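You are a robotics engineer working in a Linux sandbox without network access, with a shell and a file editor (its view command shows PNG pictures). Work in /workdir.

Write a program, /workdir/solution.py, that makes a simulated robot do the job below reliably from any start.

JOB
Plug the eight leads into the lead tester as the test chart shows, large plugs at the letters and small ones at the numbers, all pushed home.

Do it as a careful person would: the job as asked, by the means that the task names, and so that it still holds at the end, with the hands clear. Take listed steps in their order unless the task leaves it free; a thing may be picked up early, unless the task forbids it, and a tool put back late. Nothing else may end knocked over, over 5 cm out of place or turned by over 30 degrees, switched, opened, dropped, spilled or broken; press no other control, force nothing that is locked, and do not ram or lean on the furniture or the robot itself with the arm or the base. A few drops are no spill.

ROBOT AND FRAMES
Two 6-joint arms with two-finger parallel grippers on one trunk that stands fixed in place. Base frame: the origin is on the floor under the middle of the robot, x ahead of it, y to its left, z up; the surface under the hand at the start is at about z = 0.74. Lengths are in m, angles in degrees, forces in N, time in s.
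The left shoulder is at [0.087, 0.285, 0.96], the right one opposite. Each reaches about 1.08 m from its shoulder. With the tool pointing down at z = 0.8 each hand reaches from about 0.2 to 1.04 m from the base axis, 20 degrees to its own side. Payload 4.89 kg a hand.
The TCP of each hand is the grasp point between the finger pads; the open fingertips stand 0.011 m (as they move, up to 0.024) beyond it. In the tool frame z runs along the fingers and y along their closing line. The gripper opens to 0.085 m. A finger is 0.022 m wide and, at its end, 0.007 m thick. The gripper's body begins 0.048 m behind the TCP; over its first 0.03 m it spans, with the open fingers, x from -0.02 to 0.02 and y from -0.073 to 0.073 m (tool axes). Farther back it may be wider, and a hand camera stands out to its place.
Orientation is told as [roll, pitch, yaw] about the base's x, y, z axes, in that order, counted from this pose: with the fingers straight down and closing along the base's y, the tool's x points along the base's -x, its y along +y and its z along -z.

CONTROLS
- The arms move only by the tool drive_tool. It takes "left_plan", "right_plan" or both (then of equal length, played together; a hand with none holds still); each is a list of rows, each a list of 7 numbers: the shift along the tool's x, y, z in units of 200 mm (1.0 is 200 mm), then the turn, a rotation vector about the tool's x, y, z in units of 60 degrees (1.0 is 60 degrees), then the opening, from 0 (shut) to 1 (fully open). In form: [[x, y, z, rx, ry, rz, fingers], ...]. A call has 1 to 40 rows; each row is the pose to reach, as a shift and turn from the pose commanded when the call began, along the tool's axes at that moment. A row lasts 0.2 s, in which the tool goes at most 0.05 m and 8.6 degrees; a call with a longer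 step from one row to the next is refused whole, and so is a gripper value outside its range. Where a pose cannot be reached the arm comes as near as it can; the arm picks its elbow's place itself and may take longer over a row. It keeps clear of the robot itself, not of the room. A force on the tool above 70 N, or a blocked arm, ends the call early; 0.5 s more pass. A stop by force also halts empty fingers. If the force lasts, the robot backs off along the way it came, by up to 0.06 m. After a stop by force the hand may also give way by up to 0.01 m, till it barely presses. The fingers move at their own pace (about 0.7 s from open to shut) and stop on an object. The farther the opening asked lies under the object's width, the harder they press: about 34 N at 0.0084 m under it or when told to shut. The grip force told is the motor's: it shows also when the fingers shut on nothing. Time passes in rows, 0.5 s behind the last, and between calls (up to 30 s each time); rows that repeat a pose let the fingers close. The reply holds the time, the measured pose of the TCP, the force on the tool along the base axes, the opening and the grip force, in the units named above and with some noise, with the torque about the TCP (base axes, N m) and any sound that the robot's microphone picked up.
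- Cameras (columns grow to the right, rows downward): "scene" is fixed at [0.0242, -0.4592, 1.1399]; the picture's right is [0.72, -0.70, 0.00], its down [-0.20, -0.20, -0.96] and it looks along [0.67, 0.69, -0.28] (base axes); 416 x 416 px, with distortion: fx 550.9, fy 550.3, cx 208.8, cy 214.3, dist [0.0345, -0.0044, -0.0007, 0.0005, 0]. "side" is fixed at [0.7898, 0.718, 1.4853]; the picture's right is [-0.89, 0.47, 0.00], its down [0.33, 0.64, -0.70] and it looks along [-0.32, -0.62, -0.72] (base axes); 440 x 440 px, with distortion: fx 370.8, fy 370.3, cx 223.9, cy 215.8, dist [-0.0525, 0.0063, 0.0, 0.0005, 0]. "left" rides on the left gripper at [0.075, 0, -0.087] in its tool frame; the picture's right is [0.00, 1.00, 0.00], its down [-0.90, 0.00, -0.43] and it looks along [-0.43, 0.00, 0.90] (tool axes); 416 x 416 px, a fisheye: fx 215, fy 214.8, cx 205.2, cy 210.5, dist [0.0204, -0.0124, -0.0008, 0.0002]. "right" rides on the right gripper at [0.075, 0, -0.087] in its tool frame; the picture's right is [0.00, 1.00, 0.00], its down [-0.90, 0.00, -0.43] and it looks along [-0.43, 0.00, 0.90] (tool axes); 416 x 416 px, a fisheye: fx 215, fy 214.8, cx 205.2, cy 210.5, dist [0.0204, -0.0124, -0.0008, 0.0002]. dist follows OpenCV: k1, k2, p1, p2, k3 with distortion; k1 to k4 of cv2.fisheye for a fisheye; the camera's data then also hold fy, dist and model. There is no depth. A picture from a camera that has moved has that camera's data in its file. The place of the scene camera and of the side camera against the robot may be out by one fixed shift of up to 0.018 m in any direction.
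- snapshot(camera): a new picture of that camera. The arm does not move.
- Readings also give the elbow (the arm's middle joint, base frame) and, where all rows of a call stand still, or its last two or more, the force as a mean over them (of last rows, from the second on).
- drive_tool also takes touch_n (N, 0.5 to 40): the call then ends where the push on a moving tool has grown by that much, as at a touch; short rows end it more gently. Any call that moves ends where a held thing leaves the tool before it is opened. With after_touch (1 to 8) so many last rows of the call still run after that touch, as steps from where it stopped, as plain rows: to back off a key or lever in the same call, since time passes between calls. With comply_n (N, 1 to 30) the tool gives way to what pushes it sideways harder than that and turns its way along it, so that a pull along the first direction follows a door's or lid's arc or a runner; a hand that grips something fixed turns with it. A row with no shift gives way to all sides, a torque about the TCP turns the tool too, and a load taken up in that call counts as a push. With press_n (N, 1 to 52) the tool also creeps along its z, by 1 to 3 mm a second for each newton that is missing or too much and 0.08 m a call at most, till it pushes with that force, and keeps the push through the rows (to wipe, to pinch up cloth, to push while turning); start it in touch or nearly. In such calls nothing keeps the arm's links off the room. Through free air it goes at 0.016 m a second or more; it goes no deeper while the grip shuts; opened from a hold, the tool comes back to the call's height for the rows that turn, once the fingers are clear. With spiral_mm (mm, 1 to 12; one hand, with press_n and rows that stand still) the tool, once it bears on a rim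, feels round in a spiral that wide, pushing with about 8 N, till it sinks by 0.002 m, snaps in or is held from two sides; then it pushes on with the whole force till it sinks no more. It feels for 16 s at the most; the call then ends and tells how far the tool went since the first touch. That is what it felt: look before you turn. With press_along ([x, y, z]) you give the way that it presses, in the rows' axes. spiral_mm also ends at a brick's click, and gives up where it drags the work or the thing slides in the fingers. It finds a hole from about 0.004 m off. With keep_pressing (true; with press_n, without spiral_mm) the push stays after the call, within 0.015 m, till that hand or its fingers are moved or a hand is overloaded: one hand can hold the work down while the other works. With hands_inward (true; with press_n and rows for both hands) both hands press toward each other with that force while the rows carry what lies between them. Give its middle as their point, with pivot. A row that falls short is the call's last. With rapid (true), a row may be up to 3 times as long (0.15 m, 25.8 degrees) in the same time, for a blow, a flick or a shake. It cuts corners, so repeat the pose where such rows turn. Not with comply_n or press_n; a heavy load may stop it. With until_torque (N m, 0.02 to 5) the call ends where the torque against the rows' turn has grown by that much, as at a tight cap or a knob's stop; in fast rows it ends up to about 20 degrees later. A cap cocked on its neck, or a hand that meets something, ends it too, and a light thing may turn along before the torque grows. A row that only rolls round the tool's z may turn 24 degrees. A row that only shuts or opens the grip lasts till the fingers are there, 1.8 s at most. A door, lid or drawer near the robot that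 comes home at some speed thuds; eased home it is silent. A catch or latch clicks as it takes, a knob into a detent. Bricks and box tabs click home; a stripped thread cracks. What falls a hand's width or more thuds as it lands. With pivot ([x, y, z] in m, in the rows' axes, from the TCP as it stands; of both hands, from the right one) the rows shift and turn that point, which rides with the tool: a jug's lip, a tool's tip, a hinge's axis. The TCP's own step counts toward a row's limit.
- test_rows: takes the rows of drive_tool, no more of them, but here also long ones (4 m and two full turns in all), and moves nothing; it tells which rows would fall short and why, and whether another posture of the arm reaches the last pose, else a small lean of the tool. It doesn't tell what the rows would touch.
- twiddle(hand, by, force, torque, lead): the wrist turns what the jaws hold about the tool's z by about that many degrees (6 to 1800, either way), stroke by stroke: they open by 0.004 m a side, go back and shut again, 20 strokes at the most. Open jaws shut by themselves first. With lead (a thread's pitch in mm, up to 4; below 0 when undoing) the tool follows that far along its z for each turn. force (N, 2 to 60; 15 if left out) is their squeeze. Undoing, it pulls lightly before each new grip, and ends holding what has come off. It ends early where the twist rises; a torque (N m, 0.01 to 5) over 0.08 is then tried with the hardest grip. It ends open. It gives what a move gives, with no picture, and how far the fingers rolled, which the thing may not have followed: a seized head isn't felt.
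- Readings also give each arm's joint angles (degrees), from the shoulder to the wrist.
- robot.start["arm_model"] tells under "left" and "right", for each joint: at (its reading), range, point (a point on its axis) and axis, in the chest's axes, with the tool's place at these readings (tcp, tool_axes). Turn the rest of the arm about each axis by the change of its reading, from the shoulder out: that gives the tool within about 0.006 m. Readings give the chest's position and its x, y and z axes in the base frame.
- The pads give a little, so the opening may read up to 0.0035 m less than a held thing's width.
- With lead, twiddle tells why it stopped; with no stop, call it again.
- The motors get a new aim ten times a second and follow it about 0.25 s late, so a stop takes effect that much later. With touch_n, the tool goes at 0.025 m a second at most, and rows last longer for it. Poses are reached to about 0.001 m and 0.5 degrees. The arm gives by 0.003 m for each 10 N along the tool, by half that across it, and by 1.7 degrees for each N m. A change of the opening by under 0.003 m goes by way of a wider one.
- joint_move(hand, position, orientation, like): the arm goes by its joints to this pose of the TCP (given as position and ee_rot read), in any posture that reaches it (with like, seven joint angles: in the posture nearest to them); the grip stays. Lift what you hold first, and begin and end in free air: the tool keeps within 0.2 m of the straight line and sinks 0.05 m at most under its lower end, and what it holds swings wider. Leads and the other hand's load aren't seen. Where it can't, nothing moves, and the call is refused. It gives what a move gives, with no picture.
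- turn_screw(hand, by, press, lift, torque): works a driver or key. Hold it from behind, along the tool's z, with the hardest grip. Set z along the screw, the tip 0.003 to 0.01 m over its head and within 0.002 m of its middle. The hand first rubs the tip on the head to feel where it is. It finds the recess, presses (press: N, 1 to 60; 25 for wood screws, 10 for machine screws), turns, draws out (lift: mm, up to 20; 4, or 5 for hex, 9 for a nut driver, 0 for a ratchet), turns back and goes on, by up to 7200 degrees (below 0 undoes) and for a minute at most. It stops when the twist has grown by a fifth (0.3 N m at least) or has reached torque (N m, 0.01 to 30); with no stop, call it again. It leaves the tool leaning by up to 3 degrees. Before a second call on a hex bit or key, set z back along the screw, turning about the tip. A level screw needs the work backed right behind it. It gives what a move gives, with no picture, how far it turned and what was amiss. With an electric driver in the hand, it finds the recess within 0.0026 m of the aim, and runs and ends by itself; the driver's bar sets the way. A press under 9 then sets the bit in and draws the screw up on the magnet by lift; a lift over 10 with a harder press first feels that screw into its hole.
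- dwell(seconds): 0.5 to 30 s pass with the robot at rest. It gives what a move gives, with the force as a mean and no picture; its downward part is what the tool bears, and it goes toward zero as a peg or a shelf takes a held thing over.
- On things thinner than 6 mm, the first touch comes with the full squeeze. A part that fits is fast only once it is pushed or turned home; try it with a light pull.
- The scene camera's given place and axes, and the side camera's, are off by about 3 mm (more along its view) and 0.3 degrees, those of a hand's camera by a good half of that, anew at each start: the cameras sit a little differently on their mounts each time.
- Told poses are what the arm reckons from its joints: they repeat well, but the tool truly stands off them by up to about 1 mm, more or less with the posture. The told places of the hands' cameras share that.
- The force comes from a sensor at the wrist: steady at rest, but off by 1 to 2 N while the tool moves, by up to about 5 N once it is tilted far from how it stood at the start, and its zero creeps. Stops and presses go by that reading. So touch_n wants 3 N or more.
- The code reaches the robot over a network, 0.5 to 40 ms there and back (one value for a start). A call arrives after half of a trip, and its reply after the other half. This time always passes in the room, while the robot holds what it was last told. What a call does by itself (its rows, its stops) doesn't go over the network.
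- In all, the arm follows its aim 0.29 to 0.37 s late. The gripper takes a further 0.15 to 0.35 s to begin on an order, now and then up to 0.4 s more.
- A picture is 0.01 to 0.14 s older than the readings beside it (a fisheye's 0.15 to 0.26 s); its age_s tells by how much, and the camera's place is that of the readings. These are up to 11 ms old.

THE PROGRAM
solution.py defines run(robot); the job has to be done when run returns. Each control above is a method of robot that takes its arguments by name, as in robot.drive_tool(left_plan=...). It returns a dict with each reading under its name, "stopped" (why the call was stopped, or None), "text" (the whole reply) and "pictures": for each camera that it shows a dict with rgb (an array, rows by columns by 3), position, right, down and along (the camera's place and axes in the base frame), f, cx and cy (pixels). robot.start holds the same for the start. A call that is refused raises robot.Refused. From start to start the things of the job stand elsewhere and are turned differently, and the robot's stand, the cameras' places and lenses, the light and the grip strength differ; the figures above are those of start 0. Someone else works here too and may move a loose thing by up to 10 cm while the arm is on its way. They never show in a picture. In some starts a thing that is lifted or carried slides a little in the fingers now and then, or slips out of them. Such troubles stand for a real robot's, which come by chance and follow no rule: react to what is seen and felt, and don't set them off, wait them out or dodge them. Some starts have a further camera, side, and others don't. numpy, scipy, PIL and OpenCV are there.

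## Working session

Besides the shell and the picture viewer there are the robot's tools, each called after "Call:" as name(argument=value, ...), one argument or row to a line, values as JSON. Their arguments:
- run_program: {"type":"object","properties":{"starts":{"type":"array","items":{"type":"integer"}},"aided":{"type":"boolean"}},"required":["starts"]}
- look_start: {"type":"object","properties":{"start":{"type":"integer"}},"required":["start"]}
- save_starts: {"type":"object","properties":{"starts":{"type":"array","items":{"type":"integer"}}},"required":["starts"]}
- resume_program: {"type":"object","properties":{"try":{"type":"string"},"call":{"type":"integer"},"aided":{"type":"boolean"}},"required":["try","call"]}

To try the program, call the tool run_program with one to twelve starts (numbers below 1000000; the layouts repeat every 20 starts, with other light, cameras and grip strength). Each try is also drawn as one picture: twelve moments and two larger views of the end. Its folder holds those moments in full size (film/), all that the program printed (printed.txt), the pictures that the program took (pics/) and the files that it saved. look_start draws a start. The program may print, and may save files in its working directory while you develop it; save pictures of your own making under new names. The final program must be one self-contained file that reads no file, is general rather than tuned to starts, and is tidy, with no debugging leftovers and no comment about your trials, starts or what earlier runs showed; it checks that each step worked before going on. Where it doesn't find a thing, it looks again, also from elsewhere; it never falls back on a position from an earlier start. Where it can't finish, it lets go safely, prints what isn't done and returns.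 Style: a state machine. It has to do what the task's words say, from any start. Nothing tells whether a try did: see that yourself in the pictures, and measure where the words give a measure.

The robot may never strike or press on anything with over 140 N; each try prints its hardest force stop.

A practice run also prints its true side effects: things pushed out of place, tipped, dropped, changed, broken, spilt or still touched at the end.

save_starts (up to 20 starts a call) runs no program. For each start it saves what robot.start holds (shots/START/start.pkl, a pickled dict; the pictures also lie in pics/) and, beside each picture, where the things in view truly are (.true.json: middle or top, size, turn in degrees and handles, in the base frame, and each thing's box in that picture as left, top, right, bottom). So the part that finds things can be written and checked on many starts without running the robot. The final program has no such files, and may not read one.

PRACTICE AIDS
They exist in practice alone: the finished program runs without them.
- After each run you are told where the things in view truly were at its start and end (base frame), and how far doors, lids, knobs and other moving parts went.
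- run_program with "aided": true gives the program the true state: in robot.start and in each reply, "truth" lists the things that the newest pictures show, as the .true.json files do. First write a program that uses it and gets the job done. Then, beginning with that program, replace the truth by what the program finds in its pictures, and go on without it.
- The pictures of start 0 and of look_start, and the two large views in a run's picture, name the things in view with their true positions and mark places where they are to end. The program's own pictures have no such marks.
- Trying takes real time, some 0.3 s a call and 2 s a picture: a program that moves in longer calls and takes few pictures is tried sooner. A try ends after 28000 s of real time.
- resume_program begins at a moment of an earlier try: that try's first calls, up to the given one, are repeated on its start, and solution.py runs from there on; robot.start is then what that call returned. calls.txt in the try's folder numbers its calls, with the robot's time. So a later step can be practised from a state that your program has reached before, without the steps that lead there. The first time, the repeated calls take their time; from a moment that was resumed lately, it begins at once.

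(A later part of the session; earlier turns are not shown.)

Call:
run_program(
  starts=[121,113,103,109,110,116],
)

```text
start 121: the program ran to its end; ended at 910 s after 420 calls; force stops 0; side effects: none; picture: runs/030_start121/film.png
truly, at the start (base frame, m): red test lead middle [0.586, 0.264, 0.743]; red lead large plug middle [0.685, 0.249, 0.747], turned -122.0 degrees; red lead small plug middle [0.628, 0.25, 0.746], turned -122.0 degrees; orange test lead middle [0.435, -0.187, 0.743]; orange lead large plug middle [0.536, -0.169, 0.747], turned -86.0 degrees; orange lead small plug middle [0.489, -0.202, 0.746], turned -86.0 degrees; yellow test lead middle [0.443, 0.067, 0.743]; yellow lead large plug middle [0.546, 0.065, 0.747], turned -97.0 degrees; yellow lead small plug middle [0.493, 0.042, 0.746], turned -97.0 degrees; green test lead middle [0.446, -0.089, 0.745]; green lead large plug middle [0.547, -0.103, 0.747], turned -101.0 degrees; green lead small plug middle [0.494, -0.119, 0.746], turned -104.0 degrees; blue test lead middle [0.497, 0.315, 0.743]; blue lead large plug middle [0.598, 0.3, 0.747], turned -105.0 degrees; blue lead small plug middle [0.543, 0.283, 0.746], turned -105.0 degrees; purple test lead middle [0.45, -0.041, 0.744]
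truly, at the end (base frame, m): red test lead middle [0.61, 0.086, 0.764]; red lead large plug middle [0.631, 0.036, 0.761], turned -103.0 degrees; red lead small plug middle [0.682, 0.103, 0.807], turned -104.0 degrees; orange test lead middle [0.583, -0.003, 0.783]; orange lead large plug middle [0.607, -0.075, 0.761], turned -104.0 degrees; orange lead small plug middle [0.657, -0.009, 0.808], turned -102.0 degrees; yellow test lead middle [0.583, 0.074, 0.792]; yellow lead large plug middle [0.648, 0.11, 0.761], turned -103.0 degrees; yellow lead small plug middle [0.665, 0.028, 0.808], turned -102.0 degrees; green test lead middle [0.563, -0.079, 0.778]; green lead large plug middle [0.59, -0.149, 0.761], turned -104.0 degrees; green lead small plug middle [0.641, -0.083, 0.807], turned -103.0 degrees; blue test lead middle [0.59, 0.088, 0.8]; blue lead large plug middle [0.639, 0.073, 0.761], turned -104.0 degrees; blue lead small plug middle [0.673, 0.065, 0.807], turned -101.0 degrees; purple test lead middle [0.548, -0.097, 0.782]
16 
Yl r -102 69 8 | 6 0 -4 0.96 w 0.02  lane -40 0.155 c2.8 -> -171 207 [ 1.6 0.9 0.6 snap ] 
Ul r -86 -1 7 | 26 1 -4 0.96 w 0.02  lane 0 0.155 c0.1 -> -185 -41 [ 1.2 0.7 0.5 snap ] 
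Gl r -74 -74 8 | -42 -2 -5 0.93 w 0.02  lane 0 0.17 c4.8 -> -200 -155 [ 1.0 1.2 0.3 snap ] 
Kl r -111 169 7 | 1 -2 -3 0.96 w 0.02  lane -8 0.2 c0.0 -> -231 23 [ 1.7 0.8 0.7 snap ] 
Ol r -61 -162 8 | 17 0 -5 0.95 w 0.02  lane 0 0.185 c0.1 -> -215 -79 [ 2.3 0.9 1.0 snap ] 
Rl l -6 276 7 | -20 -1 -4 0.96 w 0.02  lane -32 0.185 c0.3 -> -204 128 [ 1.8 0.5 0.8 snap ] 
Bl l -101 307 8 | -2 0 -2 0.97 w 0.02  lane -32 0.17 c1.8 -> -191 158 [ 1.2 0.2 0.8 snap ] 
Pl r 89 -232 8 | -14 -1 -5 0.95 w 0.02  lane 40 0.2 c0.9 -> -177 -231 [ 0.6 1.9 -1.4 snap ] 
Ps r -157 -216 7 | -79 -3 -4 0.97 w 0.0149  [ -0.1 0.8 0.6 snap ] 
Bs l -193 159 5 | -145 0 1 0.99 w 0.0151  [ 1.1 0.4 0.7 snap ] 
Rs r -217 114 7 | 170 0 3 0.99 w 0.0149  [ 0.6 0.4 0.7 snap ] 
Os r -208 -76 7 | -116 -2 0 0.99 w 0.0149  [ 1.6 1.1 0.8 snap ] 
Ks l -221 46 5 | -138 -2 0 0.99 w 0.0151  [ 1.8 0.2 0.8 snap ] 
Gs l -206 -170 6 | -110 -1 1 0.98 w 0.0151  [ 1.4 0.2 0.9 snap ] 
Us l -130 -100 7 | -61 -2 -4 0.97 w 0.0151  [ 1.2 0.7 -0.2 snap ] 
Ys l -186 204 5 | -150 1 -1 0.99 w 0.0149  [ 1.0 0.1 0.5 snap ] 
CHECK 2 set() 
All plugs are home.

start 113: the program ran to its end; ended at 866 s after 405 calls; force stops 0; side effects: none; picture: runs/030_start113/film.png
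truly, at the start (base frame, m): red test lead middle [0.284, 0.228, 0.743]; red lead large plug middle [0.387, 0.223, 0.747], turned -99.0 degrees; red lead small plug middle [0.333, 0.202, 0.746], turned -99.0 degrees; orange test lead middle [0.376, -0.168, 0.743]; orange lead large plug middle [0.476, -0.193, 0.747], turned -112.0 degrees; orange lead small plug middle [0.419, -0.203, 0.746], turned -112.0 degrees; yellow test lead middle [0.248, 0.024, 0.743]; yellow lead large plug middle [0.35, 0.032, 0.747], turned -92.0 degrees; yellow lead small plug middle [0.3, 0.004, 0.746], turned -92.0 degrees; green test lead middle [0.273, -0.115, 0.743]; green lead large plug middle [0.375, -0.101, 0.747], turned -89.0 degrees; green lead small plug middle [0.326, -0.133, 0.746], turned -89.0 degrees; blue test lead middle [0.31, 0.284, 0.743]; blue lead large plug middle [0.41, 0.304, 0.747], turned -85.0 degrees; blue lead small plug middle [0.364, 0.27, 0.746], turned -85.0 degrees; purple test lead middle [0.305, -0.035, 0.743]
truly, at the end (base frame, m): red test lead middle [0.418, 0.14, 0.77]; red lead large plug middle [0.468, 0.087, 0.761], turned -75.0 degrees; red lead small plug middle [0.481, 0.169, 0.808], turned -74.0 degrees; orange test lead middle [0.445, 0.027, 0.784]; orange lead large plug middle [0.501, -0.023, 0.761], turned -74.0 degrees; orange lead small plug middle [0.513, 0.06, 0.807], turned -73.0 degrees; yellow test lead middle [0.411, 0.091, 0.791]; yellow lead large plug middle [0.447, 0.16, 0.761], turned -74.0 degrees; yellow lead small plug middle [0.502, 0.096, 0.808], turned -73.0 degrees; green test lead middle [0.465, -0.047, 0.777]; green lead large plug middle [0.522, -0.096, 0.761], turned -75.0 degrees; green lead small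 plug middle [0.534, -0.013, 0.807], turned -74.0 degrees; blue test lead middle [0.411, 0.095, 0.787]; blue lead large plug middle [0.458, 0.123, 0.761], turned -74.0 degrees; blue lead small plug middle [0.492, 0.133, 0.807], turned -73.0 degrees; purple test lead middle [0.46, -0.07, 0.786]
16 
Kl l -109 116 7 | -16 -2 0 0.98 w 0.02  lane -40 0.185 c0.7 -> -194 112 [ 0.9 -0.0 0.7 snap ] 
Rl l -53 212 7 | -26 -1 -1 0.97 w 0.02  lane -56 0.185 c1.2 -> -166 189 [ 0.4 0.1 1.3 snap ] 
Yl l -141 38 7 | -18 0 -1 0.99 w 0.02  lane 24 0.185 c2.1 -> -193 44 [ 1.1 0.1 1.2 snap ] 
Ul l -108 -47 7 | -26 0 -3 0.96 w 0.02  lane -16 0.185 c0.4 -> -215 6 [ 1.1 0.1 0.7 snap ] 
Gl l -156 -97 7 | -15 -1 -3 0.96 w 0.02  lane 24 0.2 c0.8 -> -207 -228 [ 0.9 -0.4 0.7 snap ] 
Ol l -85 -213 7 | -38 -1 -4 0.95 w 0.02  lane 16 0.2 c0.0 -> -218 -129 [ 1.3 0.3 0.6 snap ] 
Bl l -8 282 8 | -11 1 -1 0.98 w 0.02  lane 0 0.155 c2.7 -> -185 73 [ 1.0 0.1 0.9 snap ] 
Pl r -180 -307 7 | -20 0 -6 0.95 w 0.02  lane 56 0.17 c0.7 -> -121 -239 [ -0.4 -0.2 0.9 snap ] 
Ps r -110 -218 7 | -51 -2 -6 0.97 w 0.0147  [ -0.3 -0.1 0.2 snap ] 
Bs r -175 86 8 | -102 8 -4 0.98 w 0.0152  [ 0.2 -0.1 0.5 snap ] 
Os r -217 -110 7 | -115 0 -1 0.99 w 0.0152  [ 0.7 -0.5 0.5 snap ] 
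Gs r -200 -223 7 | -102 -1 -5 0.97 w 0.0152 0.0147 [ 0.7 -0.2 1.1 snap ] 
Us r -215 15 7 | -139 -1 0 0.99 w 0.0147  [ 1.8 -0.4 0.8 snap ] 
Ys r -140 55 7 | -63 4 -3 0.97 w 0.0152  [ -0.4 0.0 0.8 snap ] 
Rs l -160 197 6 | -191 -1 1 0.98 w 0.0147  [ 0.4 -0.3 0.6 snap ] 
Ks l -198 118 6 | -169 -3 0 0.98 w 0.0147  [ 1.1 -0.2 0.8 snap ] 
CHECK 2 set() 
All plugs are home.

start 103: the program ran to its end; ended at 860 s after 403 calls; force stops 0; side effects: none; picture: runs/030_start103/film.png
truly, at the start (base frame, m): red test lead middle [0.368, 0.241, 0.743]; red lead large plug middle [0.462, 0.199, 0.747], turned -121.0 degrees; red lead small plug middle [0.404, 0.198, 0.746], turned -121.0 degrees; orange test lead middle [0.413, -0.173, 0.743]; orange lead large plug middle [0.511, -0.199, 0.747], turned -112.0 degrees; orange lead small plug middle [0.457, -0.21, 0.746], turned -111.0 degrees; yellow test lead middle [0.338, 0.057, 0.743]; yellow lead large plug middle [0.437, 0.03, 0.747], turned -120.0 degrees; yellow lead small plug middle [0.38, 0.028, 0.746], turned -120.0 degrees; green test lead middle [0.375, -0.12, 0.743]; green lead large plug middle [0.475, -0.1, 0.747], turned -82.0 degrees; green lead small plug middle [0.429, -0.137, 0.746], turned -88.0 degrees; blue test lead middle [0.364, 0.306, 0.743]; blue lead large plug middle [0.454, 0.256, 0.747], turned -126.0 degrees; blue lead small plug middle [0.396, 0.26, 0.746], turned -126.0 degrees; purple test lead middle [0.336, -0.046, 0.743]
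truly, at the end (base frame, m): red test lead middle [0.473, 0.149, 0.781]; red lead large plug middle [0.524, 0.093, 0.761], turned -87.0 degrees; red lead small plug middle [0.552, 0.171, 0.808], turned -85.0 degrees; orange test lead middle [0.491, 0.04, 0.782]; orange lead large plug middle [0.535, -0.021, 0.761], turned -86.0 degrees; orange lead small plug middle [0.563, 0.058, 0.807], turned -85.0 degrees; yellow test lead middle [0.473, 0.102, 0.789]; yellow lead large plug middle [0.517, 0.168, 0.761], turned -84.0 degrees; yellow lead small plug middle [0.558, 0.095, 0.808], turned -84.0 degrees; green test lead middle [0.491, -0.04, 0.781]; green lead large plug middle [0.542, -0.096, 0.761], turned -86.0 degrees; green lead small plug middle [0.569, -0.018, 0.807], turned -84.0 degrees; blue test lead middle [0.488, 0.124, 0.775]; blue lead large plug middle [0.52, 0.131, 0.761], turned -86.0 degrees; blue lead small plug middle [0.556, 0.133, 0.807], turned -85.0 degrees; purple test lead middle [0.486, -0.06, 0.785]
16 
Rl l -65 168 7 | -37 -1 -1 0.99 w 0.0199  lane -40 0.2 c1.1 -> -205 160 [ 1.3 0.1 0.7 snap ] 
Bl l -68 226 7 | -41 -2 -1 0.98 w 0.0199  lane -56 0.2 c1.0 -> -174 239 [ 0.2 -0.3 0.3 snap ] 
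Yl l -105 2 7 | -36 0 -1 0.98 w 0.0199  lane -8 0.2 c2.0 -> -231 137 [ 1.4 0.1 0.7 snap ] 
Kl l -129 104 7 | 4 -1 0 0.98 w 0.0199  lane -8 0.17 c0.0 -> -202 18 [ 0.8 0.2 0.8 snap ] 
Ul l -111 -52 7 | 1 1 -3 0.95 w 0.0199  lane 16 0.155 c0.1 -> -174 -78 [ 1.8 -0.5 0.5 snap ] 
Ol l -52 -232 8 | -27 -1 -4 0.93 w 0.0199  lane 0 0.2 c0.8 -> -230 -79 [ 0.9 0.0 0.2 snap ] 
Gl l -80 -130 8 | 3 2 -4 0.94 w 0.0199  lane 40 0.155 c0.0 -> -142 -240 [ 1.4 -0.5 0.3 snap ] 
Pl l -240 -249 8 | -6 0 -3 0.94 w 0.0199  lane 16 0.2 c0.1 -> -218 -167 [ 1.9 -0.6 0.5 snap ] 
Ps l -213 -149 6 | -112 -2 1 0.99 w 0.0148  [ 0.7 -0.2 0.2 snap ] 
Gs l -133 -232 7 | -60 -2 -4 0.95 w 0.0148  [ 1.6 0.1 1.2 snap ] 
Os l -227 -69 6 | -129 2 1 0.99 w 0.0152  [ 0.3 -0.0 1.1 snap ] 
Us l -167 -78 6 | -86 -3 -2 0.97 w 0.0152  [ 1.0 -0.0 0.8 snap ] 
Ks l -201 18 6 | -118 -2 -1 0.99 w 0.0148  [ 0.6 -1.3 0.6 snap ] 
Ys l -207 131 7 | -137 6 -1 0.99 w 0.0148  [ -1.0 -0.5 1.2 snap ] 
Bs l -164 250 6 | 160 0 1 0.98 w 0.0148  [ -0.8 -0.4 0.9 snap ] 
Rs l -197 173 6 | -180 -1 0 0.99 w 0.0152  [ -1.4 0.1 0.6 snap ] 
CHECK 2 set() 
All plugs are home.

start 109: the program ran to its end; ended at 1173 s after 606 calls; force stops 0; side effects: none; picture: runs/030_start109/film.png
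truly, at the start (base frame, m): red test lead middle [0.37, 0.241, 0.743]; red lead large plug middle [0.468, 0.21, 0.747], turned -121.0 degrees; red lead small plug middle [0.411, 0.21, 0.746], turned -121.0 degrees; orange test lead middle [0.273, -0.133, 0.743]; orange lead large plug middle [0.367, -0.174, 0.747], turned -120.0 degrees; orange lead small plug middle [0.309, -0.175, 0.746], turned -120.0 degrees; yellow test lead middle [0.33, 0.099, 0.743]; yellow lead large plug middle [0.431, 0.082, 0.747], turned -106.0 degrees; yellow lead small plug middle [0.375, 0.067, 0.746], turned -106.0 degrees; green test lead middle [0.382, -0.145, 0.743]; green lead large plug middle [0.473, -0.133, 0.747], turned -72.0 degrees; green lead small plug middle [0.436, -0.176, 0.746], turned -72.0 degrees; blue test lead middle [0.296, 0.283, 0.743]; blue lead large plug middle [0.395, 0.31, 0.747], turned -81.0 degrees; blue lead small plug middle [0.351, 0.273, 0.746], turned -81.0 degrees; purple test lead middle [0.356, 0.008, 0.743]
truly, at the end (base frame, m): red test lead middle [0.493, 0.1, 0.766]; red lead large plug middle [0.526, 0.062, 0.76], turned -95.0 degrees; red lead small plug middle [0.567, 0.135, 0.808], turned -95.0 degrees; orange test lead middle [0.477, 0.014, 0.778]; orange lead large plug middle [0.516, -0.051, 0.761], turned -97.0 degrees; orange lead small plug middle [0.558, 0.021, 0.807], turned -95.0 degrees; yellow test lead middle [0.503, 0.1, 0.779]; yellow lead large plug middle [0.532, 0.138, 0.761], turned -95.0 degrees; yellow lead small plug middle [0.561, 0.059, 0.807], turned -95.0 degrees; green test lead middle [0.482, -0.058, 0.765]; green lead large plug middle [0.51, -0.126, 0.761], turned -98.0 degrees; green lead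 small plug middle [0.551, -0.055, 0.807], turned -93.0 degrees; blue test lead middle [0.496, 0.102, 0.771]; blue lead large plug middle [0.529, 0.1, 0.76], turned -96.0 degrees; blue lead small plug middle [0.563, 0.097, 0.805], turned -94.0 degrees; purple test lead middle [0.463, -0.077, 0.778]
16 
Rl l -83 200 7 | -26 0 0 0.99 w 0.02  lane -48 0.2 c2.5 -> -191 181 [ 1.7 0.1 0.0 snap ] 
Bl l -164 293 7 | 14 0 -1 0.98 w 0.02  lane -64 0.2 c1.2 -> -155 257 [ 1.1 0.2 0.5 snap ] 
Yl l -109 69 7 | -11 0 0 0.98 w 0.02  lane -40 0.2 c2.1 -> -205 236 [ 1.5 -0.3 0.8 snap ] 
Ul l -75 -6 7 | -3 0 -1 0.96 w 0.02  lane 8 0.155 c0.0 -> -181 -60 [ 1.0 -0.3 0.7 snap ] 
Ol l -152 -192 8 | -25 -2 -4 0.97 w 0.02  lane 16 0.2 c0.2 -> -218 -129 [ 0.6 -0.0 0.7 snap ] 
Gl l -49 -142 8 | 23 1 -1 0.95 w 0.02  lane 40 0.155 c0.1 -> -142 -240 [ 1.2 -0.2 0.8 snap ] 
Pl r -44 -312 7 | -12 -1 -3 0.96 w 0.02  lane 24 0.2 c1.0 -> -207 -190 [ 3.2 0.0 0.1 snap ] 
Kl r -141 142 7 | -7 -2 -2 0.96 w 0.02  lane -8 0.2 c0.0 -> -231 23 [ 2.9 0.3 0.3 snap ] 
Ks l -227 34 5 | -136 -3 -2 0.99 w 0.0152  [ 2.2 0.2 0.9 snap ] 
Ps l -199 -184 5 | -100 -2 1 0.99 w 0.0148  [ 1.4 0.0 0.3 snap ] 
Gs l -147 -212 6 | -47 -2 -4 0.95 w 0.0148  [ 1.8 -0.2 0.4 snap ] 
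Os l -224 -105 5 | -117 1 -1 0.99 w 0.0152  [ 2.2 -0.7 0.3 snap ] 
Us l -191 -62 5 | -108 -2 1 0.99 w 0.0152  [ 2.5 0.2 2.2 snap ] 
Ys r -195 250 6 | 175 2 -1 0.99 w 0.0148  [ 1.4 0.9 0.8 snap ] 
Bs r -148 269 6 | 155 0 0 0.99 w 0.0148  [ 1.8 0.3 1.3 snap ] 
Rs r -188 193 6 | 155 0 0 0.98 w 0.0152  [ 1.9 0.6 1.1 snap ] 
CHECK 7 {(0, 'large')} press (0, 'large') lost 0.0022 
Rl unfound 0 
Rl unfound 0 
Rl unfound 0 
Rl unfound 0 
Rl unfound 0 
Rl unfound 0 
CHECK 2 set() 
Not done: no plug is home in C

start 110: the program ran to its end; ended at 868 s after 401 calls; force stops 0; side effects: none; picture: runs/030_start110/film.png
truly, at the start (base frame, m): red test lead middle [0.258, 0.218, 0.743]; red lead large plug middle [0.346, 0.271, 0.747], turned -65.0 degrees; red lead small plug middle [0.314, 0.223, 0.746], turned -66.0 degrees; orange test lead middle [0.366, -0.101, 0.743]; orange lead large plug middle [0.466, -0.126, 0.747], turned -112.0 degrees; orange lead small plug middle [0.409, -0.135, 0.746], turned -112.0 degrees; yellow test lead middle [0.299, 0.102, 0.745]; yellow lead large plug middle [0.401, 0.11, 0.747], turned -99.0 degrees; yellow lead small plug middle [0.348, 0.087, 0.746], turned -99.0 degrees; green test lead middle [0.289, -0.043, 0.743]; green lead large plug middle [0.392, -0.043, 0.747], turned -96.0 degrees; green lead small plug middle [0.34, -0.067, 0.746], turned -96.0 degrees; blue test lead middle [0.406, 0.242, 0.743]; blue lead large plug middle [0.498, 0.287, 0.747], turned -70.0 degrees; blue lead small plug middle [0.462, 0.242, 0.746], turned -70.0 degrees; purple test lead middle [0.259, 0.072, 0.744]
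truly, at the end (base frame, m): red test lead middle [0.502, 0.221, 0.777]; red lead large plug middle [0.532, 0.152, 0.761], turned -100.0 degrees; red lead small plug middle [0.578, 0.221, 0.808], turned -99.0 degrees; orange test lead middle [0.488, 0.109, 0.782]; orange lead large plug middle [0.515, 0.039, 0.761], turned -100.0 degrees; orange lead small plug middle [0.561, 0.109, 0.807], turned -100.0 degrees; yellow test lead middle [0.486, 0.17, 0.788]; yellow lead large plug middle [0.543, 0.226, 0.761], turned -99.0 degrees; yellow lead small plug middle [0.567, 0.146, 0.807], turned -98.0 degrees; green test lead middle [0.474, 0.033, 0.777]; green lead large plug middle [0.504, -0.036, 0.761], turned -101.0 degrees; green lead small plug middle [0.55, 0.033, 0.807], turned -99.0 degrees; blue test lead middle [0.484, 0.19, 0.796]; blue lead large plug middle [0.538, 0.189, 0.761], turned -101.0 degrees; blue lead small plug middle [0.572, 0.184, 0.808], turned -98.0 degrees; purple test lead middle [0.459, 0.013, 0.779]
16 
Bl l -66 186 7 | 29 0 0 0.99 w 0.02  lane -8 0.155 c1.9 -> -187 92 [ 1.8 -0.3 0.9 snap ] 
Rl l -214 150 7 | 34 1 0 0.98 w 0.02  lane -32 0.2 c0.8 -> -216 136 [ 2.2 -0.0 0.5 snap ] 
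Kl l -205 42 7 | 4 0 -2 0.97 w 0.02  lane -8 0.2 c1.2 -> -231 23 [ 1.4 -0.0 1.2 snap ] 
Yl l -136 -2 8 | 0 0 0 0.98 w 0.02  lane 32 0.155 c3.8 -> -155 40 [ 2.2 -0.6 0.8 snap ] 
Ul l -165 -9 7 | -107 -2 -1 0.98 w 0.02  lane 16 0.185 c0.1 -> -203 -87 [ 2.4 0.1 0.9 snap ] 
Gl l -124 -155 7 | 2 -1 -2 0.96 w 0.02  lane 8 0.2 c0.7 -> -225 -180 [ 0.5 -0.3 1.7 snap ] 
Ol l -39 -226 8 | -13 0 -4 0.95 w 0.02  lane 24 0.155 c0.7 -> -166 -134 [ 0.7 0.0 1.3 snap ] 
Pl l -36 -363 8 | -27 -1 -4 0.94 w 0.02  lane 48 0.185 c0.4 -> -148 -238 [ 0.3 -0.1 1.0 snap ] 
Ps l -116 -209 7 | -60 -2 -3 0.97 w 0.0152  [ 1.4 -0.5 1.6 snap ] 
Os l -185 -121 7 | -100 0 0 0.99 w 0.0148  [ 2.9 -0.2 0.7 snap ] 
Gs l -221 -171 6 | -117 0 -1 0.99 w 0.0152  [ 2.6 -0.3 0.6 snap ] 
Us l -204 -77 5 | -98 -1 0 0.98 w 0.0152  [ 1.8 -0.4 0.4 snap ] 
Ys l -115 38 8 | -53 10 -3 0.98 w 0.0152  [ 2.0 -0.4 1.0 snap ] 
Ks l -220 21 5 | -131 -3 -1 0.99 w 0.0152  [ 3.7 -0.4 1.1 snap ] 
Rs l -215 143 7 | -167 1 1 0.98 w 0.0148  [ 3.2 -0.5 0.5 snap ] 
Bs l -191 80 6 | -106 -1 0 0.99 w 0.0148  [ 3.5 -0.3 0.9 snap ] 
CHECK 2 set() 
All plugs are home.

start 116: the program ran to its end; ended at 854 s after 408 calls; force stops 0; side effects: none; picture: runs/030_start116/film.png
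truly, at the start (base frame, m): red test lead middle [0.412, 0.367, 0.743]; red lead large plug middle [0.508, 0.329, 0.747], turned -123.0 degrees; red lead small plug middle [0.45, 0.33, 0.746], turned -123.0 degrees; orange test lead middle [0.335, -0.107, 0.743]; orange lead large plug middle [0.42, -0.05, 0.747], turned -63.0 degrees; orange lead small plug middle [0.391, -0.099, 0.746], turned -63.0 degrees; yellow test lead middle [0.248, 0.14, 0.743]; yellow lead large plug middle [0.349, 0.129, 0.747], turned -103.0 degrees; yellow lead small plug middle [0.295, 0.11, 0.746], turned -103.0 degrees; green test lead middle [0.387, 0.004, 0.743]; green lead large plug middle [0.478, 0.051, 0.747], turned -69.0 degrees; green lead small plug middle [0.443, 0.005, 0.746], turned -69.0 degrees; blue test lead middle [0.259, 0.433, 0.743]; blue lead large plug middle [0.359, 0.411, 0.747], turned -109.0 degrees; blue lead small plug middle [0.303, 0.398, 0.746], turned -109.0 degrees; purple test lead middle [0.253, 0.047, 0.743]
truly, at the end (base frame, m): red test lead middle [0.487, 0.174, 0.772]; red lead large plug middle [0.527, 0.138, 0.761], turned -94.0 degrees; red lead small plug middle [0.567, 0.212, 0.808], turned -93.0 degrees; orange test lead middle [0.489, 0.092, 0.778]; orange lead large plug middle [0.52, 0.025, 0.761], turned -95.0 degrees; orange lead small plug middle [0.56, 0.098, 0.807], turned -93.0 degrees; yellow test lead middle [0.476, 0.158, 0.78]; yellow lead large plug middle [0.532, 0.214, 0.761], turned -93.0 degrees; yellow lead small plug middle [0.562, 0.135, 0.807], turned -92.0 degrees; green test lead middle [0.469, 0.006, 0.781]; green lead large plug middle [0.515, -0.051, 0.761], turned -94.0 degrees; green lead small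 plug middle [0.555, 0.022, 0.808], turned -94.0 degrees; blue test lead middle [0.495, 0.175, 0.774]; blue lead large plug middle [0.53, 0.176, 0.761], turned -95.0 degrees; blue lead small plug middle [0.565, 0.173, 0.807], turned -93.0 degrees; purple test lead middle [0.466, -0.008, 0.782]
16 
Gl l -57 -33 7 | 25 -1 -2 0.97 w 0.0199  lane -8 0.155 c3.0 -> -187 -136 [ 0.8 0.1 0.3 snap ] 
Kl l -73 114 8 | 10 -2 0 0.99 w 0.0199  lane -32 0.2 c0.5 -> -216 98 [ 1.0 0.6 0.7 snap ] 
Rl l -45 246 8 | -30 0 -1 0.99 w 0.0199  lane -48 0.2 c0.7 -> -191 181 [ 1.6 0.2 1.2 snap ] 
Bl l -199 318 8 | -15 0 -3 0.96 w 0.0199  lane -64 0.2 c1.1 -> -155 257 [ 0.6 0.0 0.8 snap ] 
Yl l -190 36 7 | -9 0 -1 0.98 w 0.0199  lane 24 0.155 c2.1 -> -166 56 [ 0.6 0.4 1.2 snap ] 
Ul l -182 -29 8 | 7 -3 -1 0.98 w 0.0199  lane 8 0.2 c0.2 -> -225 -66 [ -0.1 0.2 0.7 snap ] 
Ol l -107 -138 6 | 32 0 -1 0.97 w 0.0199  lane -32 0.2 c2.0 -> -216 22 [ 1.1 0.3 1.1 snap ] 
Pl l -19 -215 8 | -11 0 -5 0.94 w 0.0199  lane 32 0.2 c0.5 -> -193 -211 [ 2.7 0.0 0.4 snap ] 
Ps l -183 -208 8 | -101 10 1 0.99 w 0.0148  [ 2.6 0.1 0.5 snap ] 
Os l -209 28 6 | -171 1 0 0.99 w 0.0152  [ 2.2 0.5 1.0 snap ] 
Us l -221 -58 7 | -120 -2 -1 0.99 w 0.0152  [ 3.3 -0.2 1.7 snap ] 
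Ys l -145 67 6 | -69 4 -2 0.99 w 0.0148  [ 1.5 0.8 1.0 snap ] 
Bs l -140 264 6 | 150 0 1 0.99 w 0.0148  [ 0.7 0.3 0.8 snap ] 
Rs l -185 192 6 | 161 0 1 0.99 w 0.0148  [ 1.2 -0.2 0.7 snap ] 
Ks l -210 104 6 | -164 -2 -1 0.98 w 0.0148  [ 1.9 0.0 1.6 snap ] 
Gs l -183 -147 5 | -104 -2 1 0.99 w 0.0148  [ 2.3 0.2 0.4 snap ] 
CHECK 3 set() 
All plugs are home.
```

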